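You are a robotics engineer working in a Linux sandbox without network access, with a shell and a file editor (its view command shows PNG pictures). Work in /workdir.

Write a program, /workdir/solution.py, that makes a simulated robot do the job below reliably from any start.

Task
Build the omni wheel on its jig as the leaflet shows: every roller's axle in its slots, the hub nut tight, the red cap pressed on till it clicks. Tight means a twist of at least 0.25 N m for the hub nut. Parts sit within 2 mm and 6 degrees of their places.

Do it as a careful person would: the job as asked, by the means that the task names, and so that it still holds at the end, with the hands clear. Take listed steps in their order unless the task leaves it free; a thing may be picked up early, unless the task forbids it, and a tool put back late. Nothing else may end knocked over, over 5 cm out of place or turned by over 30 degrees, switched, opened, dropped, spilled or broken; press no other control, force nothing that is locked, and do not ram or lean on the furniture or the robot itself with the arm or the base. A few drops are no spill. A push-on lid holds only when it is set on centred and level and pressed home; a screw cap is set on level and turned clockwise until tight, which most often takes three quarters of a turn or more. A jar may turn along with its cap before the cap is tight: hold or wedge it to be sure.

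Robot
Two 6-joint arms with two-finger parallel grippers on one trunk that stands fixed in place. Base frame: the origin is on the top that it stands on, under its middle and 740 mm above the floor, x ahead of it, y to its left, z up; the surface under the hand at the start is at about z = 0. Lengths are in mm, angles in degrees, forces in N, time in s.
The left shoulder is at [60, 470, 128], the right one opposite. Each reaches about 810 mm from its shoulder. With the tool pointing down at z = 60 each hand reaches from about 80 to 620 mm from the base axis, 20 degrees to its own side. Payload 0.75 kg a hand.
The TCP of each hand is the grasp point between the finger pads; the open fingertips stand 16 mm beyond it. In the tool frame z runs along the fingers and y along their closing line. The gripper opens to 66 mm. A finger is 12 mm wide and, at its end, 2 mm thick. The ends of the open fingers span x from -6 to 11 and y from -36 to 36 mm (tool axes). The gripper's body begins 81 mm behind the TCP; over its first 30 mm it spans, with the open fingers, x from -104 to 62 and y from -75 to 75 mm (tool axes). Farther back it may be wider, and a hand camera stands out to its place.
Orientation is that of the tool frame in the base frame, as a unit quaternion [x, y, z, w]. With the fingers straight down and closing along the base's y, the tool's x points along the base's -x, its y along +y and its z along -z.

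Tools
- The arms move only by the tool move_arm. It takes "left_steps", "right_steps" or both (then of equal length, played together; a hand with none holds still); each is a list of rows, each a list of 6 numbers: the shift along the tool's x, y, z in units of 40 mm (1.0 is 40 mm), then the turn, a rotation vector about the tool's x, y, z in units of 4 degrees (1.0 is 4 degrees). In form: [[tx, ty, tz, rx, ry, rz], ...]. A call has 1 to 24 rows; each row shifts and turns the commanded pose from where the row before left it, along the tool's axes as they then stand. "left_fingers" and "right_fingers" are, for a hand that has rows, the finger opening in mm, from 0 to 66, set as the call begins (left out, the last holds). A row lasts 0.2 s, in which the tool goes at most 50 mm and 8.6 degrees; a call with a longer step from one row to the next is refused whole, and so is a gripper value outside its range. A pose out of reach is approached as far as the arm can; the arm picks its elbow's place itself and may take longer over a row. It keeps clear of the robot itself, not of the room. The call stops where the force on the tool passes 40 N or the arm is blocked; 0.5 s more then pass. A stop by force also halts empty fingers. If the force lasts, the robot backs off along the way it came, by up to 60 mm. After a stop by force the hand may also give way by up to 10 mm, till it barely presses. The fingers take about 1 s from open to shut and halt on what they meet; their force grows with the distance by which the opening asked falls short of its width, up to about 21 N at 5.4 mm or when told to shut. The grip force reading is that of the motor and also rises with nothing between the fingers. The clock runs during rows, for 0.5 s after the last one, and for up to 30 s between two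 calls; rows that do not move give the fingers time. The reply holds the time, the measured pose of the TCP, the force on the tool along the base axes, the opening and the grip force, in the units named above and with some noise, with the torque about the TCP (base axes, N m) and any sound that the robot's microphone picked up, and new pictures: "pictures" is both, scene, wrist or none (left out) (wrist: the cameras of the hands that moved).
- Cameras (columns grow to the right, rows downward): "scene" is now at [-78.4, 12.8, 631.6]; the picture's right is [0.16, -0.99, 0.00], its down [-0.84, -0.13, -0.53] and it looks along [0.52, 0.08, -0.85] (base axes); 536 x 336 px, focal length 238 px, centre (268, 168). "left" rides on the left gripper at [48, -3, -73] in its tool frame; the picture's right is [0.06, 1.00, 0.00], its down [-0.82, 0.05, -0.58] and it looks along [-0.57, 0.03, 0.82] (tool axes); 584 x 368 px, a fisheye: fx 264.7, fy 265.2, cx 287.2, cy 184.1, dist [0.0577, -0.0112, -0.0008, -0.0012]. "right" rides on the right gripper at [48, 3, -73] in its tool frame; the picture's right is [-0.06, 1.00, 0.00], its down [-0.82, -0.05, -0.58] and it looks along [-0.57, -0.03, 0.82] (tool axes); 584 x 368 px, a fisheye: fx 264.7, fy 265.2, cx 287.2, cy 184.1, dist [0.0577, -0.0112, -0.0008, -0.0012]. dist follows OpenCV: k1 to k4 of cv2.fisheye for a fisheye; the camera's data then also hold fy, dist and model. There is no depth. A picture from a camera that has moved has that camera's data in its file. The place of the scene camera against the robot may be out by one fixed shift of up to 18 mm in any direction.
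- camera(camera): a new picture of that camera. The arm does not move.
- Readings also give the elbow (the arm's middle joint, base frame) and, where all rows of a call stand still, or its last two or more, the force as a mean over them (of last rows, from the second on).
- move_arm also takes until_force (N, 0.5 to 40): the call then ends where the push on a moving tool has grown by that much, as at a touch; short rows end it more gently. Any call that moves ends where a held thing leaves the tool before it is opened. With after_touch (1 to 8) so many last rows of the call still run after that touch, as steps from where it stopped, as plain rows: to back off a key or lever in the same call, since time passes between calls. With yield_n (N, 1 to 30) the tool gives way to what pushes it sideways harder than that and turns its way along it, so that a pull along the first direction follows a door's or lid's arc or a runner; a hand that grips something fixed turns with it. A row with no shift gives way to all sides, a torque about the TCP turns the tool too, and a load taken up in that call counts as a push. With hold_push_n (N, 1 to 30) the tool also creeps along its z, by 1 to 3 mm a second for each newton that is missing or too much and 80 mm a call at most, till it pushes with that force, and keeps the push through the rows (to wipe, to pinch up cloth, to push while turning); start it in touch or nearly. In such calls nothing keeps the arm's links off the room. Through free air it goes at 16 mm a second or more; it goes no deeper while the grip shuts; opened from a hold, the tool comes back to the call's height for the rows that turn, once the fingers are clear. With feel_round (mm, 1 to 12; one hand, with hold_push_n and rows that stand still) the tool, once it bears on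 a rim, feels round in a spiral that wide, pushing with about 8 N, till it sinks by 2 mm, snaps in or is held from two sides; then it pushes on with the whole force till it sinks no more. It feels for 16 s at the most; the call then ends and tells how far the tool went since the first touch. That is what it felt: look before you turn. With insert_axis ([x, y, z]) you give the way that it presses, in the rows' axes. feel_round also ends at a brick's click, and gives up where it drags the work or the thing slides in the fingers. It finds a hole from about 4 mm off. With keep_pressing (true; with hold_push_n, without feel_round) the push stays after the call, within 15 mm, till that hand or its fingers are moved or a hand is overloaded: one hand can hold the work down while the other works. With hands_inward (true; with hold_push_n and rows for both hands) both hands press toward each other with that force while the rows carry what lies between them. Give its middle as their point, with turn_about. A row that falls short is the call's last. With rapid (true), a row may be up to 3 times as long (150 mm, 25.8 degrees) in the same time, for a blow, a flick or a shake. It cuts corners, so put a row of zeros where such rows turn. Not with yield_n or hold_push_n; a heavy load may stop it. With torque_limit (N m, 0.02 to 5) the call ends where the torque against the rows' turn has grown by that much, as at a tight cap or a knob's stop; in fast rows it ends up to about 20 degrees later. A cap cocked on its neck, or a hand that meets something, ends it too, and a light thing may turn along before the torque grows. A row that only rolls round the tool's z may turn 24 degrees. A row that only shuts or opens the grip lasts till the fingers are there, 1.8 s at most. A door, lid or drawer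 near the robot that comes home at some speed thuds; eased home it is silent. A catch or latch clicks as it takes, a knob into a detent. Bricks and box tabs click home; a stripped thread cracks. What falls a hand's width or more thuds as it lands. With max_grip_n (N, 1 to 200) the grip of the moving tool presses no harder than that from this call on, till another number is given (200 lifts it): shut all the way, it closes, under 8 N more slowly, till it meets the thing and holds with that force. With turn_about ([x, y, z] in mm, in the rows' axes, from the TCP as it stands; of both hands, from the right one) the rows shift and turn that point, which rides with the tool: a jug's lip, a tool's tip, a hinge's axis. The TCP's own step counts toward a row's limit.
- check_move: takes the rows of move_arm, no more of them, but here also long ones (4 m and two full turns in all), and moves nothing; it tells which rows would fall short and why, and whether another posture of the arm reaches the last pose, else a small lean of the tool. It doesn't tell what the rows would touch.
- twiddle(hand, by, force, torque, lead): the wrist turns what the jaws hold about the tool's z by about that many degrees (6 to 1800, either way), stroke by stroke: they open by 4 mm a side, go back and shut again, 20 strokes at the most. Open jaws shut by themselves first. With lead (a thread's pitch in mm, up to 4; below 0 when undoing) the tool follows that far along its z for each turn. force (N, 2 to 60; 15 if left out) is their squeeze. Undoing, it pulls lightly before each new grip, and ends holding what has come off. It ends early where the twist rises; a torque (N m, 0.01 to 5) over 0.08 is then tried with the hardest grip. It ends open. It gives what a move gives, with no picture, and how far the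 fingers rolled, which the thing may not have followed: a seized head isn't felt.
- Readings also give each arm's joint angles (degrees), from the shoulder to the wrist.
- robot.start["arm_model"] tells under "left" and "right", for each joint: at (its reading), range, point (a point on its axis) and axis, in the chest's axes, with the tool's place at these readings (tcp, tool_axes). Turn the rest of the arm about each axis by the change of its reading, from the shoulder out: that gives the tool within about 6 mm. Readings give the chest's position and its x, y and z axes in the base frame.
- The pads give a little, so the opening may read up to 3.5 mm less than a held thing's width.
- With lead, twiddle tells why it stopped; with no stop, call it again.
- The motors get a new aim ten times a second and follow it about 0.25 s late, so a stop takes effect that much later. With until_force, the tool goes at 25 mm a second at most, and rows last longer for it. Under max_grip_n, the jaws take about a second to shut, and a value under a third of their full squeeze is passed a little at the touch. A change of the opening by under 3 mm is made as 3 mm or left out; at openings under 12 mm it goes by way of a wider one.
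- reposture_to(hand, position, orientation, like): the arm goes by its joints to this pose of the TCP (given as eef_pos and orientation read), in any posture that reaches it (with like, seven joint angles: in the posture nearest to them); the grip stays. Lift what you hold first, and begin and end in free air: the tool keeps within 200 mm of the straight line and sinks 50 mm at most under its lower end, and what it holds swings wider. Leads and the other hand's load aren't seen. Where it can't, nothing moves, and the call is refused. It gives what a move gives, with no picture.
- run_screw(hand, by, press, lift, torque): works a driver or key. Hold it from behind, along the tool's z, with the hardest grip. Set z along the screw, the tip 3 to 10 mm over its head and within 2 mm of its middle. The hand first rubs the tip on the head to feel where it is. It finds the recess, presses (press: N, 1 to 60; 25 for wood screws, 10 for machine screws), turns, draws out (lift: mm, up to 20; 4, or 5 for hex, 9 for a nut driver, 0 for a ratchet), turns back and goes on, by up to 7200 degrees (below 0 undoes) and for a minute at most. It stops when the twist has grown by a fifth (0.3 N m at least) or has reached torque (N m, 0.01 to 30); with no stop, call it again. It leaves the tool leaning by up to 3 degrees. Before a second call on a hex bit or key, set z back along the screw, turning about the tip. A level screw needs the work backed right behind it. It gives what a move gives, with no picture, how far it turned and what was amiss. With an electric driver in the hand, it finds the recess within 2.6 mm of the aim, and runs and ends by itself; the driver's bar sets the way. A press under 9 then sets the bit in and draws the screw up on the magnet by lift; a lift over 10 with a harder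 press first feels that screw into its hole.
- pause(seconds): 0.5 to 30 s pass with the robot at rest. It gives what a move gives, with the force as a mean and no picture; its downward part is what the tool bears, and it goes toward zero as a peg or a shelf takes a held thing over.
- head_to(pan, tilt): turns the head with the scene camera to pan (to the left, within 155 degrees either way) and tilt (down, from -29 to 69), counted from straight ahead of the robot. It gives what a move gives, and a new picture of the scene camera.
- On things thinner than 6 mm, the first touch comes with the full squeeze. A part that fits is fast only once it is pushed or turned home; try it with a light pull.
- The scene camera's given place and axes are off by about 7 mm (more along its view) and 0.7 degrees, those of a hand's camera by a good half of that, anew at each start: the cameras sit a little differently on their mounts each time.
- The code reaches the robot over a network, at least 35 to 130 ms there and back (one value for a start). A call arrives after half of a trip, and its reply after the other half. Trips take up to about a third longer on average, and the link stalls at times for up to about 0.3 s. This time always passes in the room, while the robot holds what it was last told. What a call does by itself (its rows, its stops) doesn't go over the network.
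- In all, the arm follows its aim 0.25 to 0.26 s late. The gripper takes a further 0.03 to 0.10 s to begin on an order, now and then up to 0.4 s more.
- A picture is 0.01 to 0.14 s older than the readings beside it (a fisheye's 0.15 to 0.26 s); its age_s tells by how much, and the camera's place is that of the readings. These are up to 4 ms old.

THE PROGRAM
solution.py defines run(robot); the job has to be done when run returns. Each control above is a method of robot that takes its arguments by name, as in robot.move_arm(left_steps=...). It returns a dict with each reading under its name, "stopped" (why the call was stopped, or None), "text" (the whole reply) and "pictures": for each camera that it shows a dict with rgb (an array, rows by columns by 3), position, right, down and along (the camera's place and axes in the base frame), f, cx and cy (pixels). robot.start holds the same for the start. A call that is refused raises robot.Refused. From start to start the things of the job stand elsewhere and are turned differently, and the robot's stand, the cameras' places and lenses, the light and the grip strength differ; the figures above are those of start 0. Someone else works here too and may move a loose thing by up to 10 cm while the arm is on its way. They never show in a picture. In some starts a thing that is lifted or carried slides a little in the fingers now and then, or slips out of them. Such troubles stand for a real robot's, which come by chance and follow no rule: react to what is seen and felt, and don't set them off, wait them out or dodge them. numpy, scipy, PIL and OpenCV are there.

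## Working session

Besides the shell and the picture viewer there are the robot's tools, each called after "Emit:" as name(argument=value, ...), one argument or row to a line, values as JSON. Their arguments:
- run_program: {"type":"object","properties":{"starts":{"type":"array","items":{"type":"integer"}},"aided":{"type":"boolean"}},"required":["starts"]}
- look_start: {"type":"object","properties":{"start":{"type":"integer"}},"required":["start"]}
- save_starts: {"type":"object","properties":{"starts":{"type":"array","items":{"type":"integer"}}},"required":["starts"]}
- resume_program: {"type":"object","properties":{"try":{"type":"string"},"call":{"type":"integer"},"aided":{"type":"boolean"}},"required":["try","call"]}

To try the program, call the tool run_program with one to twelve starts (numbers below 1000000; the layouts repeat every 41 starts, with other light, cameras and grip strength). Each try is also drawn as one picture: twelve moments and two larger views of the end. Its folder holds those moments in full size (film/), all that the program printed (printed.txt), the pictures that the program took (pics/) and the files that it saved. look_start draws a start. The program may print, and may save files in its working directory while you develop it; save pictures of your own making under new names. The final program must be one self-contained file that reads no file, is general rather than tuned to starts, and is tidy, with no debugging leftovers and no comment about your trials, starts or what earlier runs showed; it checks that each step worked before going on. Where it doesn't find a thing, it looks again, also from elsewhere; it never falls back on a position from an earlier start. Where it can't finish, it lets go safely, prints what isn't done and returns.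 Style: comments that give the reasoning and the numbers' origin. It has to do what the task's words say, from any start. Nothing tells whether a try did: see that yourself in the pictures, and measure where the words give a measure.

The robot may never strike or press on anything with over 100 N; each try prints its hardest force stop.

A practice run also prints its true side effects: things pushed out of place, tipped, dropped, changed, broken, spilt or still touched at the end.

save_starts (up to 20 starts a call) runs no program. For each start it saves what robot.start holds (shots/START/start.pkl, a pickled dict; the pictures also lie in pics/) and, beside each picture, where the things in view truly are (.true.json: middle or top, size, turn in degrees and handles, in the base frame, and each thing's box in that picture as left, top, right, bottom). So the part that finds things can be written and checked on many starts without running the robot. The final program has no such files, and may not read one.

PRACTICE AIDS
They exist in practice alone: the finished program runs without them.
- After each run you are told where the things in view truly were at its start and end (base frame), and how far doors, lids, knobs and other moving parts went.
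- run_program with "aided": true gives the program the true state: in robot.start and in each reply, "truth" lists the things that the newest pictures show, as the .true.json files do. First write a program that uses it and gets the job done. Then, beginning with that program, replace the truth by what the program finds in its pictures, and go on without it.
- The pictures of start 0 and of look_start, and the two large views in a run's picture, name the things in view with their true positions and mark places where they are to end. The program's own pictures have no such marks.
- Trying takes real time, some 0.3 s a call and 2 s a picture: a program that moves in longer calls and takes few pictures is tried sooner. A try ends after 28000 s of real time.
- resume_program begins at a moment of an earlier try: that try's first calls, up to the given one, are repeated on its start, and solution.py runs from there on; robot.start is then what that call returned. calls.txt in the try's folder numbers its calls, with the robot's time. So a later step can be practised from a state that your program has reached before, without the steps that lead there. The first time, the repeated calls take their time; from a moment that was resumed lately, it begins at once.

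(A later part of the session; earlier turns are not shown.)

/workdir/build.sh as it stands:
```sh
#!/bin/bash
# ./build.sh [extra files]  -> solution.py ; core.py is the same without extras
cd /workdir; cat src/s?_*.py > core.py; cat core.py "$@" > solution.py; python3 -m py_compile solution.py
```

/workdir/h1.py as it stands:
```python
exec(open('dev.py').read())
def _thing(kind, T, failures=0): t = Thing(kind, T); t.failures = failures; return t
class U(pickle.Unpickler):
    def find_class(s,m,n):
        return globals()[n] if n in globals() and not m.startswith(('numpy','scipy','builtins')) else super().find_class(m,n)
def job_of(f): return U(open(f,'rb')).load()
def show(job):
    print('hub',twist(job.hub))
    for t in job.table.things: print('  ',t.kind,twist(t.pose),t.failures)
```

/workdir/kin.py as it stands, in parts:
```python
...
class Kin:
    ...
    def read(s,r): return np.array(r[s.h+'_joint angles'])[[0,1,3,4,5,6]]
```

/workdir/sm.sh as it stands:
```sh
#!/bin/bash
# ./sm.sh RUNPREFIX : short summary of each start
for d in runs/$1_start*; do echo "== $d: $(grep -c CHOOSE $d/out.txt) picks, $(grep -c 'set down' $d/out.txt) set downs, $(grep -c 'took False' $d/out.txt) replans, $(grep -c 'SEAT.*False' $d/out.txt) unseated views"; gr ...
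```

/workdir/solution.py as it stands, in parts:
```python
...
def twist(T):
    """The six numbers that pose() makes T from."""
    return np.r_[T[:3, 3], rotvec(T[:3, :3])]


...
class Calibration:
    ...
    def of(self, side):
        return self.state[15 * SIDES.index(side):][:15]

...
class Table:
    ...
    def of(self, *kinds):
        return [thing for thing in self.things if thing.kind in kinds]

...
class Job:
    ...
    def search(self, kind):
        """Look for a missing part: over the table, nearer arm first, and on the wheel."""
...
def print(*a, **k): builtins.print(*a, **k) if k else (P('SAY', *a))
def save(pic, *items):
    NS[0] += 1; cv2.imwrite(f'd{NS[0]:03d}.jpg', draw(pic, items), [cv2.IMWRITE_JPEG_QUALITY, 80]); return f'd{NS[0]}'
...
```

```bash
cd /workdir && grep -H head_to runs/039_start*/calls.txt; grep -h BEGUN runs/039_start*/out.txt | cut -c1-200; ./sm.sh 039 | grep -v -E "END cpu|SAY truth \[\]" | cut -c1-140; python3 - <<'E'
exec(open('h1.py').read())
for d in sorted(glob.glob('runs/039_start*')):
    jobs = sorted(glob.glob(d + '/job*.pkl'), key=lambda f: int(f.split('job')[-1][:-4]))
    print(d, [(t.kind, twist(t.pose)[[0,1,5]].round().tolist()) for t in job_of(jobs[1]).table.of('leaflet','rack')])
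E
./build.sh && python3 - <<'E'
import tokenize, io, ast
src=open('/workdir/solution.py').read()
import re
print(len(src.splitlines()), max(map(len,src.splitlines())))
for i,l in enumerate(src.splitlines(),1):
    if re.search(r'\b(trial|start \d|earlier run|debug|TODO|truth|aided|pickle|open\()', l): print(i,l)
    if 'print(' in l: print(i,l.strip())
E
```

```text
runs/039_start2070/calls.txt:9 16.9 s head_to
[42 100s] BEGUN [300.61   1.93 180.03] ['cap', 'cover', 'leaflet', 'middle', 'nut', 'rack', 'rack', 'roller', 'roller', 'roller', 'roller', 'roller', 'roller', 'roller', 'roller', 'roller', 'roller']
[44 103s] BEGUN [ 306.03    1.76 -179.44] ['cap', 'cover', 'leaflet', 'middle', 'nut', 'rack', 'rack', 'roller', 'roller', 'roller', 'roller', 'roller', 'roller', 'roller', 'roller', 'roller', 'roller
[45 108s] BEGUN [ 298.16  102.01 -179.62] ['cap', 'cover', 'leaflet', 'middle', 'nut', 'rack', 'rack', 'roller', 'roller', 'roller', 'roller', 'roller', 'roller', 'roller', 'roller', 'roller', 'roller
== runs/039_start1021: 14 picks, 0 set downs, 0 replans, 0 unseated views
[568 879s] SAY The nut bears a twist of 0.44 N m.
[620 944s]    pressed True [3.7, -8.3, 26.8] ([300.0, 0.0, 113.0], -167.0, 3)
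[626 959s] SAY The wheel is built.
== runs/039_start2070: 14 picks, 0 set downs, 0 replans, 0 unseated views
[614 942s] SAY The nut bears a twist of 0.41 N m.
[664 1004s]    pressed True [2.5, -0.5, 21.2] ([300.0, 0.0, 113.0], 49.0, 0)
[670 1016s] SAY The wheel is built.
== runs/039_start6: 17 picks, 2 set downs, 1 replans, 1 unseated views
[671 1028s] SAY The nut bears a twist of 0.44 N m.
[709 1075s]    pressed False [3.2, -4.0, 20.4] ([300.0, 100.0, 114.0], 114.0, 1)
[740 1110s]    pressed True [2.7, -3.7, 27.7] ([300.0, 100.0, 113.0], 118.0, 2)
[746 1124s] SAY The wheel is built.
runs/039_start1021 [('leaflet', [487.0, -8.0, -2.0]), ('rack', [342.0, -167.0, 0.0]), ('rack', [343.0, 175.0, -0.0])]
runs/039_start2070 [('leaflet', [510.0, 6.0, -3.0]), ('rack', [347.0, 176.0, 1.0]), ('rack', [348.0, -167.0, 0.0])]
runs/039_start6 [('leaflet', [492.0, 148.0, -1.0]), ('rack', [337.0, 275.0, -0.0]), ('rack', [343.0, -63.0, -0.0])]
1985 120
1842 print(f'The nut bears a twist of {felt:.2f} N m.')
1951 print(trouble)
1968 print(trouble)
1971 print('Not done: ' + ', '.join(undone) if undone else 'The wheel is built.')
```

Emit:
run_program(
  starts=[3003,3007,3011,3015,3019,3023,3027,3031,3035,3039,3043,3047],
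)

```text
start 3003: the program ran to its end; ended at 1085 s after 746 calls; force stops 0; side effects: none; picture: runs/040_start3003/film.png
truly, at the start (base frame, mm): rubber roller middle [411.0, 253.0, 12.0], turned 110.0 degrees; rubber roller middle [138.0, -18.0, 12.0], turned -72.0 degrees; rubber roller middle [191.0, 91.0, 12.0], turned -152.0 degrees; rubber roller middle [357.0, 175.0, 16.0], turned 171.0 degrees; rubber roller middle [104.0, 197.0, 12.0], turned -83.0 degrees; rubber roller middle [307.0, -224.0, 12.0], turned 12.0 degrees; rubber roller middle [193.0, -39.0, 12.0], turned 95.0 degrees; rubber roller middle [414.0, -14.0, 12.0], turned -54.0 degrees; rubber roller middle [48.0, -95.0, 12.0], turned -28.0 degrees; rubber roller middle [401.0, -83.0, 12.0], turned -28.0 degrees; middle plate middle [332.0, 379.0, 18.0], turned 110.0 degrees; cover plate middle [166.0, -306.0, 9.0], turned 176.0 degrees; hub nut middle [542.0, -325.0, 6.0], turned -91.0 degrees; thread cap middle [519.0, 343.0, 7.0], turned -144.0 degrees; roller rack middle [340.0, 170.0, 10.0], turned -90.0 degrees; roller rack middle [340.0, -170.0, 10.0], turned -90.0 degrees
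truly, at the end (base frame, mm): rubber roller middle [249.0, 2.0, 71.0], turned 88.0 degrees; rubber roller middle [351.0, -2.0, 44.0], turned -92.0 degrees; rubber roller middle [317.0, 48.0, 44.0], turned 160.0 degrees; rubber roller middle [286.0, 49.0, 71.0], turned -164.0 degrees; rubber roller middle [343.0, 28.0, 71.0], turned -56.0 degrees; rubber roller middle [281.0, -48.0, 71.0], turned -20.0 degrees; rubber roller middle [257.0, -28.0, 44.0], turned 123.0 degrees; rubber roller middle [260.0, 31.0, 44.0], turned -128.0 degrees; rubber roller middle [339.0, -32.0, 72.0], turned -127.0 degrees; rubber roller middle [313.0, -49.0, 44.0], turned 15.0 degrees; middle plate middle [300.0, 0.0, 65.0], turned 124.0 degrees; cover plate middle [301.0, -2.0, 83.0], turned -163.0 degrees; hub nut middle [300.0, 0.0, 98.0], turned 61.0 degrees; thread cap middle [300.0, 0.0, 113.0], turned 114.0 degrees; roller rack middle [340.0, 170.0, 10.0], turned -90.0 degrees; roller rack middle [340.0, -170.0, 10.0], turned -90.0 degrees
The nut bears a twist of 0.42 N m.
The wheel is built.

start 3007: the program ran to its end; ended at 1012 s after 657 calls; force stops 0; side effects: none; picture: runs/040_start3007/film.png
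truly, at the start (base frame, mm): rubber roller middle [184.0, 323.0, 12.0], turned 148.0 degrees; rubber roller middle [199.0, 33.0, 12.0], turned -66.0 degrees; rubber roller middle [452.0, 10.0, 12.0], turned 27.0 degrees; rubber roller middle [450.0, 87.0, 12.0], turned 114.0 degrees; rubber roller middle [439.0, 251.0, 12.0], turned -35.0 degrees; rubber roller middle [485.0, -371.0, 12.0], turned 39.0 degrees; rubber roller middle [338.0, -293.0, 12.0], turned 27.0 degrees; rubber roller middle [419.0, -254.0, 12.0], turned -31.0 degrees; rubber roller middle [509.0, -281.0, 12.0], turned -47.0 degrees; rubber roller middle [398.0, -72.0, 12.0], turned -130.0 degrees; middle plate middle [353.0, 409.0, 18.0], turned -50.0 degrees; cover plate middle [211.0, -347.0, 9.0], turned -25.0 degrees; hub nut middle [383.0, -423.0, 6.0], turned 59.0 degrees; thread cap middle [394.0, 22.0, 7.0], turned -66.0 degrees; hub plate middle [298.0, 0.0, 66.0], turned -90.0 degrees; roller rack middle [340.0, -170.0, 10.0], turned -90.0 degrees
truly, at the end (base frame, mm): rubber roller middle [342.0, 28.0, 71.0], turned 123.0 degrees; rubber roller middle [318.0, 47.0, 44.0], turned -21.0 degrees; rubber roller middle [260.0, 32.0, 44.0], turned 51.0 degrees; rubber roller middle [351.0, -2.0, 44.0], turned 87.0 degrees; rubber roller middle [249.0, 3.0, 71.0], turned -93.0 degrees; rubber roller middle [339.0, -32.0, 71.0], turned -129.0 degrees; rubber roller middle [258.0, -28.0, 44.0], turned 123.0 degrees; rubber roller middle [282.0, -48.0, 71.0], turned -21.0 degrees; rubber roller middle [288.0, 49.0, 71.0], turned 15.0 degrees; rubber roller middle [313.0, -49.0, 44.0], turned -165.0 degrees; middle plate middle [300.0, 0.0, 65.0], turned -93.0 degrees; cover plate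 middle [299.0, 1.0, 83.0], turned 51.0 degrees; hub nut middle [300.0, 0.0, 98.0], turned -169.0 degrees; thread cap middle [300.0, 0.0, 113.0], turned -132.0 degrees; roller rack middle [340.0, -170.0, 10.0], turned -90.0 degrees; roller rack middle [340.0, 170.0, 10.0], turned -90.0 degrees
The nut bears a twist of 0.43 N m.
The wheel is built.

start 3011: the program ran to its end; ended at 1199 s after 797 calls; force stops 0; side effects: none; picture: runs/040_start3011/film.png
truly, at the start (base frame, mm): rubber roller middle [115.0, 26.0, 12.0], turned 94.0 degrees; rubber roller middle [422.0, 190.0, 12.0], turned -168.0 degrees; rubber roller middle [193.0, 40.0, 12.0], turned -92.0 degrees; rubber roller middle [191.0, 171.0, 12.0], turned -31.0 degrees; rubber roller middle [426.0, 60.0, 12.0], turned 24.0 degrees; rubber roller middle [267.0, -180.0, 12.0], turned -94.0 degrees; rubber roller middle [162.0, -41.0, 12.0], turned -167.0 degrees; rubber roller middle [259.0, -18.0, 12.0], turned -155.0 degrees; rubber roller middle [141.0, -133.0, 12.0], turned -51.0 degrees; rubber roller middle [323.0, -193.0, 12.0], turned 145.0 degrees; middle plate middle [382.0, 546.0, 18.0], turned 153.0 degrees; cover plate middle [261.0, -320.0, 9.0], turned -113.0 degrees; hub nut middle [433.0, -230.0, 6.0], turned 176.0 degrees; thread cap middle [364.0, 96.0, 7.0], turned -165.0 degrees; hub plate middle [298.0, 100.0, 66.0], turned -90.0 degrees; roller rack middle [340.0, -70.0, 10.0], turned -90.0 degrees
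truly, at the end (base frame, mm): rubber roller middle [250.0, 101.0, 71.0], turned 87.0 degrees; rubber roller middle [261.0, 132.0, 44.0], turned -129.0 degrees; rubber roller middle [351.0, 97.0, 44.0], turned -92.0 degrees; rubber roller middle [317.0, 148.0, 44.0], turned -21.0 degrees; rubber roller middle [313.0, 51.0, 44.0], turned 15.0 degrees; rubber roller middle [343.0, 128.0, 71.0], turned -57.0 degrees; rubber roller middle [257.0, 72.0, 44.0], turned -57.0 degrees; rubber roller middle [287.0, 149.0, 71.0], turned -165.0 degrees; rubber roller middle [282.0, 52.0, 71.0], turned -21.0 degrees; rubber roller middle [339.0, 68.0, 71.0], turned -129.0 degrees; middle plate middle [300.0, 100.0, 65.0], turned 51.0 degrees; cover plate middle [301.0, 102.0, 83.0], turned -21.0 degrees; hub nut middle [300.0, 100.0, 98.0], turned 169.0 degrees; thread cap middle [300.0, 100.0, 113.0], turned -161.0 degrees; roller rack middle [340.0, 270.0, 10.0], turned -90.0 degrees; hub plate middle [298.0, 100.0, 66.0], turned -93.0 degrees
no roller could be reached
the fingers do not get down to the roller
no roller could be reached
The nut bears a twist of 0.41 N m.
The wheel is built.

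start 3015: the program ran to its end; ended at 984 s after 676 calls; force stops 0; side effects: none; picture: runs/040_start3015/film.png
truly, at the start (base frame, mm): rubber roller middle [460.0, -42.0, 12.0], turned -165.0 degrees; rubber roller middle [554.0, 213.0, 12.0], turned 62.0 degrees; rubber roller middle [391.0, -10.0, 12.0], turned -94.0 degrees; rubber roller middle [72.0, -101.0, 12.0], turned -31.0 degrees; rubber roller middle [303.0, 31.0, 12.0], turned 90.0 degrees; rubber roller middle [155.0, -340.0, 12.0], turned 156.0 degrees; rubber roller middle [150.0, -165.0, 12.0], turned -11.0 degrees; rubber roller middle [417.0, -105.0, 12.0], turned -14.0 degrees; rubber roller middle [77.0, -176.0, 12.0], turned 60.0 degrees; rubber roller middle [501.0, -350.0, 12.0], turned 174.0 degrees; middle plate middle [293.0, 265.0, 18.0], turned 121.0 degrees; cover plate middle [340.0, -408.0, 9.0], turned -177.0 degrees; hub nut middle [423.0, -183.0, 6.0], turned -65.0 degrees; thread cap middle [412.0, 282.0, 7.0], turned -129.0 degrees; roller rack middle [340.0, -270.0, 10.0], turned -90.0 degrees; hub plate middle [298.0, -100.0, 66.0], turned -90.0 degrees
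truly, at the end (base frame, mm): rubber roller middle [313.0, -149.0, 44.0], turned -164.0 degrees; rubber roller middle [286.0, -51.0, 71.0], turned 16.0 degrees; rubber roller middle [351.0, -103.0, 44.0], turned -92.0 degrees; rubber roller middle [342.0, -72.0, 71.0], turned -56.0 degrees; rubber roller middle [258.0, -129.0, 44.0], turned 124.0 degrees; rubber roller middle [249.0, -99.0, 71.0], turned 88.0 degrees; rubber roller middle [340.0, -131.0, 71.0], turned 52.0 degrees; rubber roller middle [283.0, -148.0, 71.0], turned -20.0 degrees; rubber roller middle [259.0, -69.0, 44.0], turned -128.0 degrees; middle plate middle [300.0, -100.0, 65.0], turned 52.0 degrees; cover plate middle [301.0, -102.0, 83.0], turned -164.0 degrees; hub nut middle [300.0, -100.0, 98.0], turned -53.0 degrees; thread cap middle [300.0, -100.0, 113.0], turned 148.0 degrees; roller rack middle [340.0, -270.0, 10.0], turned -90.0 degrees; hub plate middle [298.0, -100.0, 66.0], turned -92.0 degrees
The nut bears a twist of 0.50 N m.
The wheel is built.

start 3019: the program ran to its end; ended at 1011 s after 693 calls; force stops 0; side effects: none; picture: runs/040_start3019/film.png
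truly, at the start (base frame, mm): rubber roller middle [193.0, 284.0, 12.0], turned 115.0 degrees; rubber roller middle [581.0, 266.0, 12.0], turned 162.0 degrees; rubber roller middle [403.0, -52.0, 12.0], turned -31.0 degrees; rubber roller middle [147.0, 103.0, 12.0], turned 78.0 degrees; rubber roller middle [448.0, 79.0, 12.0], turned -17.0 degrees; rubber roller middle [169.0, 25.0, 12.0], turned -123.0 degrees; rubber roller middle [306.0, -103.0, 12.0], turned -114.0 degrees; rubber roller middle [468.0, -3.0, 12.0], turned 92.0 degrees; rubber roller middle [170.0, -143.0, 12.0], turned 102.0 degrees; rubber roller middle [114.0, -69.0, 12.0], turned -47.0 degrees; middle plate middle [335.0, 328.0, 18.0], turned -180.0 degrees; cover plate middle [168.0, -315.0, 9.0], turned 67.0 degrees; hub nut middle [505.0, -324.0, 6.0], turned 6.0 degrees; thread cap middle [321.0, 422.0, 7.0], turned 151.0 degrees; hub plate middle [298.0, 0.0, 66.0], turned -90.0 degrees; roller rack middle [340.0, -170.0, 10.0], turned -90.0 degrees
truly, at the end (base frame, mm): rubber roller middle [343.0, 27.0, 71.0], turned 123.0 degrees; rubber roller middle [339.0, -32.0, 71.0], turned 51.0 degrees; rubber roller middle [257.0, -28.0, 44.0], turned -56.0 degrees; rubber roller middle [287.0, 49.0, 71.0], turned 15.0 degrees; rubber roller middle [319.0, 47.0, 44.0], turned -21.0 degrees; rubber roller middle [260.0, 32.0, 44.0], turned -129.0 degrees; rubber roller middle [313.0, -49.0, 44.0], turned -165.0 degrees; rubber roller middle [351.0, -3.0, 44.0], turned 87.0 degrees; rubber roller middle [249.0, 3.0, 71.0], turned 87.0 degrees; rubber roller middle [282.0, -47.0, 71.0], turned -21.0 degrees; middle plate middle [300.0, 0.0, 65.0], turned -165.0 degrees; cover plate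 middle [301.0, 2.0, 83.0], turned -21.0 degrees; hub nut middle [300.0, 0.0, 98.0], turned -19.0 degrees; thread cap middle [300.0, 0.0, 113.0], turned 88.0 degrees; roller rack middle [340.0, 170.0, 10.0], turned -90.0 degrees; roller rack middle [340.0, -170.0, 10.0], turned -90.0 degrees
The nut bears a twist of 0.41 N m.
The wheel is built.

start 3023: the program ran to its end; ended at 1080 s after 721 calls; force stops 0; side effects: none; picture: runs/040_start3023/film.png
truly, at the start (base frame, mm): rubber roller middle [181.0, 345.0, 12.0], turned -178.0 degrees; rubber roller middle [327.0, 360.0, 12.0], turned -29.0 degrees; rubber roller middle [464.0, 209.0, 12.0], turned 76.0 degrees; rubber roller middle [410.0, 338.0, 12.0], turned 29.0 degrees; rubber roller middle [432.0, 91.0, 12.0], turned 119.0 degrees; rubber roller middle [104.0, 57.0, 12.0], turned 173.0 degrees; rubber roller middle [357.0, -10.0, 12.0], turned 123.0 degrees; rubber roller middle [450.0, -227.0, 12.0], turned 135.0 degrees; rubber roller middle [165.0, -123.0, 12.0], turned -115.0 degrees; rubber roller middle [423.0, 26.0, 12.0], turned 25.0 degrees; middle plate middle [316.0, 484.0, 18.0], turned 88.0 degrees; cover plate middle [324.0, -242.0, 9.0], turned -91.0 degrees; hub nut middle [542.0, -195.0, 6.0], turned -143.0 degrees; thread cap middle [44.0, 154.0, 7.0], turned -101.0 degrees; roller rack middle [340.0, -70.0, 10.0], turned -90.0 degrees; hub plate middle [298.0, 100.0, 66.0], turned -90.0 degrees
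truly, at the end (base frame, mm): rubber roller middle [286.0, 149.0, 71.0], turned -164.0 degrees; rubber roller middle [260.0, 132.0, 44.0], turned -129.0 degrees; rubber roller middle [249.0, 102.0, 71.0], turned 87.0 degrees; rubber roller middle [257.0, 72.0, 44.0], turned -56.0 degrees; rubber roller middle [351.0, 98.0, 44.0], turned 87.0 degrees; rubber roller middle [313.0, 51.0, 44.0], turned -164.0 degrees; rubber roller middle [318.0, 147.0, 44.0], turned 160.0 degrees; rubber roller middle [340.0, 68.0, 71.0], turned -129.0 degrees; rubber roller middle [283.0, 52.0, 71.0], turned 160.0 degrees; rubber roller middle [342.0, 128.0, 71.0], turned 123.0 degrees; middle plate middle [300.0, 100.0, 65.0], turned 51.0 degrees; cover plate middle [301.0, 102.0, 83.0], turned -21.0 degrees; hub nut middle [300.0, 100.0, 98.0], turned -111.0 degrees; thread cap middle [300.0, 100.0, 113.0], turned -56.0 degrees; roller rack middle [324.0, 255.0, 10.0], turned -91.0 degrees; hub plate middle [298.0, 100.0, 66.0], turned -93.0 degrees
The nut bears a twist of 0.40 N m.
The wheel is built.

start 3027: the program ran to its end; ended at 1000 s after 694 calls; force stops 0; side effects: none; picture: runs/040_start3027/film.png
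truly, at the start (base frame, mm): rubber roller middle [425.0, -79.0, 12.0], turned -152.0 degrees; rubber roller middle [125.0, 42.0, 12.0], turned -165.0 degrees; rubber roller middle [470.0, 325.0, 12.0], turned 99.0 degrees; rubber roller middle [384.0, 348.0, 12.0], turned 38.0 degrees; rubber roller middle [189.0, -52.0, 12.0], turned -12.0 degrees; rubber roller middle [173.0, -142.0, 12.0], turned 129.0 degrees; rubber roller middle [452.0, -243.0, 12.0], turned 113.0 degrees; rubber roller middle [371.0, -367.0, 12.0], turned -152.0 degrees; rubber roller middle [410.0, 89.0, 12.0], turned 31.0 degrees; rubber roller middle [358.0, -167.0, 16.0], turned -179.0 degrees; middle plate middle [180.0, 298.0, 18.0], turned 104.0 degrees; cover plate middle [135.0, -311.0, 9.0], turned 18.0 degrees; hub nut middle [492.0, -310.0, 6.0], turned 9.0 degrees; thread cap middle [184.0, -6.0, 7.0], turned 60.0 degrees; hub plate middle [298.0, 0.0, 66.0], turned -90.0 degrees; roller rack middle [340.0, -170.0, 10.0], turned -90.0 degrees
truly, at the end (base frame, mm): rubber roller middle [313.0, -50.0, 44.0], turned -164.0 degrees; rubber roller middle [260.0, 31.0, 44.0], turned -128.0 degrees; rubber roller middle [287.0, 49.0, 71.0], turned 15.0 degrees; rubber roller middle [343.0, 28.0, 71.0], turned -56.0 degrees; rubber roller middle [258.0, -29.0, 44.0], turned -56.0 degrees; rubber roller middle [351.0, -2.0, 44.0], turned 87.0 degrees; rubber roller middle [282.0, -47.0, 71.0], turned 159.0 degrees; rubber roller middle [249.0, 3.0, 71.0], turned -92.0 degrees; rubber roller middle [318.0, 48.0, 44.0], turned -20.0 degrees; rubber roller middle [340.0, -32.0, 71.0], turned 51.0 degrees; middle plate middle [300.0, 0.0, 65.0], turned 123.0 degrees; cover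 plate middle [302.0, 0.0, 83.0], turned -92.0 degrees; hub nut middle [300.0, 0.0, 98.0], turned 0.0 degrees; thread cap middle [300.0, 0.0, 113.0], turned 25.0 degrees; roller rack middle [340.0, 170.0, 10.0], turned -90.0 degrees; roller rack middle [340.0, -170.0, 10.0], turned -90.0 degrees
The nut bears a twist of 0.48 N m.
The wheel is built.

start 3031: the program ran to its end; ended at 981 s after 642 calls; force stops 0; side effects: none; picture: runs/040_start3031/film.png
truly, at the start (base frame, mm): rubber roller middle [380.0, 110.0, 12.0], turned 65.0 degrees; rubber roller middle [292.0, 271.0, 12.0], turned -48.0 degrees; rubber roller middle [158.0, 120.0, 12.0], turned 28.0 degrees; rubber roller middle [421.0, 374.0, 12.0], turned -48.0 degrees; rubber roller middle [450.0, 110.0, 12.0], turned 132.0 degrees; rubber roller middle [110.0, -278.0, 12.0], turned 57.0 degrees; rubber roller middle [400.0, -70.0, 12.0], turned -173.0 degrees; rubber roller middle [513.0, -322.0, 12.0], turned 138.0 degrees; rubber roller middle [261.0, -399.0, 12.0], turned -132.0 degrees; rubber roller middle [409.0, -6.0, 12.0], turned -164.0 degrees; middle plate middle [246.0, 419.0, 18.0], turned -12.0 degrees; cover plate middle [322.0, -294.0, 9.0], turned -1.0 degrees; hub nut middle [104.0, -29.0, 6.0], turned 172.0 degrees; thread cap middle [110.0, 180.0, 7.0], turned -88.0 degrees; hub plate middle [298.0, 0.0, 66.0], turned -90.0 degrees; roller rack middle [340.0, -170.0, 10.0], turned -90.0 degrees
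truly, at the end (base frame, mm): rubber roller middle [317.0, 48.0, 44.0], turned -21.0 degrees; rubber roller middle [343.0, 28.0, 71.0], turned -56.0 degrees; rubber roller middle [257.0, -27.0, 44.0], turned -56.0 degrees; rubber roller middle [286.0, 49.0, 71.0], turned -165.0 degrees; rubber roller middle [351.0, -2.0, 44.0], turned 87.0 degrees; rubber roller middle [340.0, -32.0, 71.0], turned 51.0 degrees; rubber roller middle [314.0, -49.0, 44.0], turned -164.0 degrees; rubber roller middle [282.0, -48.0, 71.0], turned 159.0 degrees; rubber roller middle [249.0, 2.0, 71.0], turned -92.0 degrees; rubber roller middle [260.0, 32.0, 44.0], turned -128.0 degrees; middle plate middle [300.0, 0.0, 65.0], turned -21.0 degrees; cover plate middle [298.0, 1.0, 83.0], turned 51.0 degrees; hub nut middle [300.0, 0.0, 98.0], turned 65.0 degrees; thread cap middle [300.0, 0.0, 113.0], turned 69.0 degrees; roller rack middle [340.0, -170.0, 10.0], turned -90.0 degrees; roller rack middle [340.0, 170.0, 10.0], turned -90.0 degrees
The nut bears a twist of 0.40 N m.
The wheel is built.

start 3035: the program ran to its end; ended at 1100 s after 714 calls; force stops 0; side effects: none; picture: runs/040_start3035/film.png
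truly, at the start (base frame, mm): rubber roller middle [134.0, 135.0, 12.0], turned -8.0 degrees; rubber roller middle [352.0, 98.0, 12.0], turned -161.0 degrees; rubber roller middle [22.0, 279.0, 12.0], turned 9.0 degrees; rubber roller middle [363.0, 184.0, 12.0], turned -171.0 degrees; rubber roller middle [476.0, 435.0, 12.0], turned 104.0 degrees; rubber roller middle [227.0, -8.0, 12.0], turned 171.0 degrees; rubber roller middle [101.0, 51.0, 12.0], turned 52.0 degrees; rubber roller middle [93.0, -128.0, 12.0], turned -44.0 degrees; rubber roller middle [407.0, -222.0, 12.0], turned -178.0 degrees; rubber roller middle [334.0, -179.0, 12.0], turned 86.0 degrees; middle plate middle [330.0, 410.0, 18.0], turned -22.0 degrees; cover plate middle [211.0, -319.0, 9.0], turned 100.0 degrees; hub nut middle [379.0, 36.0, 6.0], turned 88.0 degrees; thread cap middle [236.0, 192.0, 7.0], turned 26.0 degrees; roller rack middle [290.0, -70.0, 10.0], turned -90.0 degrees; hub plate middle [248.0, 100.0, 66.0], turned -90.0 degrees
truly, at the end (base frame, mm): rubber roller middle [207.0, 72.0, 44.0], turned -57.0 degrees; rubber roller middle [263.0, 51.0, 44.0], turned -165.0 degrees; rubber roller middle [238.0, 149.0, 71.0], turned 14.0 degrees; rubber roller middle [268.0, 148.0, 44.0], turned 159.0 degrees; rubber roller middle [289.0, 68.0, 71.0], turned 50.0 degrees; rubber roller middle [301.0, 98.0, 44.0], turned -93.0 degrees; rubber roller middle [211.0, 132.0, 44.0], turned 51.0 degrees; rubber roller middle [199.0, 103.0, 71.0], turned -94.0 degrees; rubber roller middle [293.0, 127.0, 71.0], turned -58.0 degrees; rubber roller middle [230.0, 53.0, 71.0], turned 158.0 degrees; middle plate middle [250.0, 100.0, 65.0], turned -94.0 degrees; cover plate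 middle [251.0, 102.0, 83.0], turned -22.0 degrees; hub nut middle [250.0, 100.0, 98.0], turned 21.0 degrees; thread cap middle [250.0, 100.0, 113.0], turned 2.0 degrees; roller rack middle [290.0, 270.0, 10.0], turned -90.0 degrees; hub plate middle [248.0, 100.0, 66.0], turned -93.0 degrees
the left arm has no clear way
The nut bears a twist of 0.49 N m.
The wheel is built.

start 3039: the program ran to its end; ended at 1072 s after 702 calls; force stops 0; side effects: none; picture: runs/040_start3039/film.png
truly, at the start (base frame, mm): rubber roller middle [124.0, 97.0, 12.0], turned -176.0 degrees; rubber roller middle [291.0, 453.0, 12.0], turned 69.0 degrees; rubber roller middle [383.0, 379.0, 12.0], turned 50.0 degrees; rubber roller middle [239.0, 336.0, 12.0], turned 120.0 degrees; rubber roller middle [386.0, 61.0, 12.0], turned 173.0 degrees; rubber roller middle [119.0, -69.0, 12.0], turned -167.0 degrees; rubber roller middle [112.0, 39.0, 12.0], turned 29.0 degrees; rubber roller middle [370.0, -17.0, 12.0], turned 162.0 degrees; rubber roller middle [455.0, -211.0, 12.0], turned 145.0 degrees; rubber roller middle [94.0, -135.0, 12.0], turned 6.0 degrees; middle plate middle [74.0, 281.0, 18.0], turned -8.0 degrees; cover plate middle [181.0, -322.0, 9.0], turned -137.0 degrees; hub nut middle [366.0, -224.0, 6.0], turned -39.0 degrees; thread cap middle [396.0, 304.0, 7.0], turned -174.0 degrees; roller rack middle [290.0, -120.0, 10.0], turned -90.0 degrees; hub plate middle [248.0, 50.0, 66.0], turned -90.0 degrees
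truly, at the end (base frame, mm): rubber roller middle [210.0, 82.0, 44.0], turned -129.0 degrees; rubber roller middle [237.0, 99.0, 71.0], turned 16.0 degrees; rubber roller middle [232.0, 2.0, 71.0], turned -21.0 degrees; rubber roller middle [199.0, 53.0, 71.0], turned 87.0 degrees; rubber roller middle [268.0, 98.0, 44.0], turned 160.0 degrees; rubber roller middle [208.0, 21.0, 44.0], turned 124.0 degrees; rubber roller middle [301.0, 48.0, 44.0], turned 88.0 degrees; rubber roller middle [263.0, 1.0, 44.0], turned -164.0 degrees; rubber roller middle [292.0, 79.0, 71.0], turned -56.0 degrees; rubber roller middle [289.0, 17.0, 71.0], turned 51.0 degrees; middle plate middle [250.0, 50.0, 65.0], turned -20.0 degrees; cover plate middle [248.0, 48.0, 83.0], turned 124.0 degrees; hub nut middle [250.0, 50.0, 98.0], turned -6.0 degrees; thread cap middle [250.0, 50.0, 113.0], turned 153.0 degrees; roller rack middle [290.0, 220.0, 10.0], turned -90.0 degrees; roller rack middle [290.0, -120.0, 10.0], turned -90.0 degrees
The nut bears a twist of 0.47 N m.
The wheel is built.

start 3043: the program ran to its end; ended at 1062 s after 703 calls; force stops 0; side effects: none; picture: runs/040_start3043/film.png
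truly, at the start (base frame, mm): rubber roller middle [128.0, -173.0, 12.0], turned -18.0 degrees; rubber roller middle [300.0, 57.0, 12.0], turned 91.0 degrees; rubber roller middle [146.0, 238.0, 12.0], turned 13.0 degrees; rubber roller middle [429.0, 278.0, 12.0], turned -62.0 degrees; rubber roller middle [90.0, 125.0, 12.0], turned 34.0 degrees; rubber roller middle [335.0, -138.0, 12.0], turned -131.0 degrees; rubber roller middle [144.0, -276.0, 12.0], turned -35.0 degrees; rubber roller middle [103.0, -64.0, 12.0], turned -58.0 degrees; rubber roller middle [380.0, 3.0, 12.0], turned 19.0 degrees; rubber roller middle [362.0, -306.0, 12.0], turned 94.0 degrees; middle plate middle [262.0, 337.0, 18.0], turned -2.0 degrees; cover plate middle [245.0, -378.0, 9.0], turned 109.0 degrees; hub nut middle [487.0, -344.0, 6.0], turned 73.0 degrees; thread cap middle [206.0, 19.0, 7.0], turned 74.0 degrees; roller rack middle [300.0, -209.0, 10.0], turned -85.0 degrees; hub plate middle [248.0, -50.0, 66.0], turned -90.0 degrees
truly, at the end (base frame, mm): rubber roller middle [263.0, -99.0, 44.0], turned 15.0 degrees; rubber roller middle [268.0, -3.0, 44.0], turned 159.0 degrees; rubber roller middle [237.0, -1.0, 71.0], turned 15.0 degrees; rubber roller middle [199.0, -47.0, 71.0], turned -93.0 degrees; rubber roller middle [290.0, -82.0, 71.0], turned 51.0 degrees; rubber roller middle [210.0, -19.0, 44.0], turned -129.0 degrees; rubber roller middle [231.0, -97.0, 71.0], turned -21.0 degrees; rubber roller middle [301.0, -52.0, 44.0], turned -93.0 degrees; rubber roller middle [207.0, -78.0, 44.0], turned -57.0 degrees; rubber roller middle [292.0, -22.0, 71.0], turned 123.0 degrees; middle plate middle [250.0, -50.0, 65.0], turned -165.0 degrees; cover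 plate middle [248.0, -51.0, 83.0], turned 124.0 degrees; hub nut middle [250.0, -50.0, 98.0], turned 104.0 degrees; thread cap middle [250.0, -50.0, 113.0], turned 72.0 degrees; roller rack middle [300.0, -209.0, 10.0], turned -85.0 degrees; roller rack middle [290.0, 120.0, 10.0], turned -90.0 degrees
The nut bears a twist of 0.50 N m.
The wheel is built.

start 3047: the program ran to its end; ended at 953 s after 627 calls; force stops 0; side effects: none; picture: runs/040_start3047/film.png
truly, at the start (base frame, mm): rubber roller middle [392.0, 382.0, 12.0], turned 148.0 degrees; rubber roller middle [136.0, 64.0, 12.0], turned -128.0 degrees; rubber roller middle [102.0, 172.0, 12.0], turned -126.0 degrees; rubber roller middle [375.0, 103.0, 12.0], turned -180.0 degrees; rubber roller middle [395.0, 256.0, 12.0], turned -77.0 degrees; rubber roller middle [163.0, -43.0, 12.0], turned 141.0 degrees; rubber roller middle [426.0, -38.0, 12.0], turned -69.0 degrees; rubber roller middle [194.0, -167.0, 13.0], turned 22.0 degrees; rubber roller middle [275.0, -279.0, 12.0], turned 71.0 degrees; rubber roller middle [342.0, -283.0, 12.0], turned 20.0 degrees; middle plate middle [215.0, 370.0, 18.0], turned 167.0 degrees; cover plate middle [170.0, -333.0, 9.0], turned 6.0 degrees; hub nut middle [440.0, -252.0, 6.0], turned 110.0 degrees; thread cap middle [491.0, 234.0, 7.0], turned -111.0 degrees; hub plate middle [298.0, 0.0, 66.0], turned -90.0 degrees; roller rack middle [328.0, -170.0, 10.0], turned -89.0 degrees
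truly, at the end (base frame, mm): rubber roller middle [249.0, 2.0, 71.0], turned 88.0 degrees; rubber roller middle [261.0, 32.0, 44.0], turned -129.0 degrees; rubber roller middle [351.0, -3.0, 44.0], turned -93.0 degrees; rubber roller middle [319.0, 47.0, 44.0], turned 159.0 degrees; rubber roller middle [286.0, 49.0, 71.0], turned -164.0 degrees; rubber roller middle [313.0, -49.0, 44.0], turned -165.0 degrees; rubber roller middle [257.0, -28.0, 44.0], turned -56.0 degrees; rubber roller middle [342.0, 29.0, 71.0], turned -56.0 degrees; rubber roller middle [284.0, -48.0, 71.0], turned 160.0 degrees; rubber roller middle [340.0, -32.0, 71.0], turned 52.0 degrees; middle plate middle [300.0, 0.0, 65.0], turned 124.0 degrees; cover plate middle [298.0, -1.0, 83.0], turned 124.0 degrees; hub nut middle [300.0, 0.0, 98.0], turned 43.0 degrees; thread cap middle [300.0, 0.0, 113.0], turned -153.0 degrees; roller rack middle [328.0, -169.0, 10.0], turned -89.0 degrees; roller rack middle [340.0, 170.0, 10.0], turned -90.0 degrees
The nut bears a twist of 0.41 N m.
The wheel is built.
```

```bash
cd /workdir && ls -la solution.py && wc -l solution.py && python3 -m py_compile solution.py && echo compiled && grep -nE "open\(|pickle|imwrite|truth|\.save\(|np\.load|import os" solution.py | head; ls runs | tail -15; ls runs/040_start3023 runs/040_start3023/film; ls runs/040_start3015/pics | tail -60
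```

```text
-rw-r--r-- 1 agent agent 99326 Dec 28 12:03 solution.py
1985 solution.py
compiled
039_start1021
039_start2070
039_start6
040_start3003
040_start3007
040_start3011
040_start3015
040_start3019
040_start3023
040_start3027
040_start3031
040_start3035
040_start3039
040_start3043
040_start3047
runs/040_start3023:
calls.txt
film
film.png
pics
printed.txt
solution.py

runs/040_start3023/film:
00_0s.png
01_54s.png
02_99s.png
03_145s.png
04_200s.png
05_281s.png
06_350s.png
07_487s.png
08_675s.png
09_832s.png
10_973s.png
11_1080s.png
438_right.json
438_right.png
441_right.json
441_right.png
443_right.json
443_right.png
450_right.json
450_right.png
453_right.json
453_right.png
455_right.json
455_right.png
467_right.json
467_right.png
469_right.json
469_right.png
471_right.json
471_right.png
477_right.json
477_right.png
480_right.json
480_right.png
482_right.json
482_right.png
492_right.json
492_right.png
497_right.json
497_right.png
503_right.json
503_right.png
512_right.json
512_right.png
521_right.json
521_right.png
526_right.json
526_right.png
544_right.json
544_right.png
604_right.json
604_right.png
659_left.json
659_left.png
661_left.json
661_left.png
668_left.json
668_left.png
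677_left.json
677_left.png
683_right.json
683_right.png
685_right.json
685_right.png
693_right.json
693_right.png
695_right.json
695_right.png
697_right.json
697_right.png
725_right.json
725_right.png
```

```bash
cd /workdir && for s in 3011 3015 3023 3035; do echo "=== $s"; cat runs/040_start$s/printed.txt; done
```

```text
=== 3011
no roller could be reached
the fingers do not get down to the roller
no roller could be reached
The nut bears a twist of 0.41 N m.
The wheel is built.
=== 3015
The nut bears a twist of 0.50 N m.
The wheel is built.
=== 3023
The nut bears a twist of 0.40 N m.
The wheel is built.
=== 3035
the left arm has no clear way
The nut bears a twist of 0.49 N m.
The wheel is built.
```

```bash
cd /workdir && for d in runs/040_start*; do cmp solution.py $d/solution.py && echo "$d same"; done; python3 - <<'E'
import glob,os
from PIL import Image, ImageDraw
ds=sorted(glob.glob('runs/040_start*'))
W,H=584,368
m=Image.new('RGB',(W*3,H*4))
for i,d in enumerate(ds):
    p=sorted(glob.glob(d+'/pics/*.png'),key=lambda s:int(os.path.basename(s).split('_')[0]))[-1]
    im=Image.open(p).convert('RGB').resize((W,H))
    ImageDraw.Draw(im).text((5,5),d[-4:]+' '+os.path.basename(p),fill=(255,255,0))
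    m.paste(im,((i%3)*W,(i//3)*H))
m.save('/tmp/last_montage.png')
E
ls runs/040_start3015/pics/*.png | xargs -n1 basename | tr '\n' ' '
```

```text
runs/040_start3003 same
runs/040_start3007 same
runs/040_start3011 same
runs/040_start3015 same
runs/040_start3019 same
runs/040_start3023 same
runs/040_start3027 same
runs/040_start3031 same
runs/040_start3035 same
runs/040_start3039 same
runs/040_start3043 same
runs/040_start3047 same
000_left.png 000_right.png 000_scene.png 003_left.png 007_right.png 008_scene.png 011_left.png 013_left.png 017_left.png 020_left.png 023_left.png 025_left.png 028_left.png 030_left.png 034_right.png 037_right.png 041_right.png 043_right.png 046_right.png 048_right.png 051_right.png 053_right.png 056_right.png 058_right.png 067_right.png 069_right.png 071_right.png 075_right.png 084_right.png 086_right.png 088_right.png 095_right.png 098_right.png 100_right.png 103_right.png 113_right.png 116_right.png 118_right.png 126_right.png 129_right.png 132_right.png 136_right.png 149_right.png 151_right.png 154_right.png 155_right.png 158_right.png 160_right.png 167_right.png 171_right.png 173_right.png 177_right.png 185_right.png 187_right.png 190_right.png 193_right.png 199_right.png 203_right.png 205_right.png 209_right.png 223_right.png 229_left.png 232_left.png 234_left.png 241_left.png 244_left.png 246_left.png 264_left.png 270_right.png 272_right.png 281_right.png 283_right.png 285_right.png 290_right.png 300_right.png 303_right.png 305_right.png 313_right.png 316_right.png 318_right.png 322_right.png 333_right.png 338_left.png 340_left.png 348_left.png 350_left.png 353_left.png 359_left.png 367_left.png 373_right.png 375_right.png 384_right.png 386_right.png 388_right.png 392_right.png 403_right.png 405_right.png 407_right.png 416_right.png 419_right.png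 421_right.png 425_right.png 435_right.png 438_right.png 441_right.png 443_right.png 450_right.png 453_right.png 455_right.png 467_right.png 469_right.png 471_right.png 477_right.png 480_right.png 482_right.png 492_right.png 497_right.png 503_right.png 512_right.png 521_right.png 526_right.png 544_right.png 604_right.png 659_left.png 661_left.png 668_left.png 677_left.png 683_right.png 685_right.png 693_right.png 695_right.png 697_right.png 725_right.png 
```

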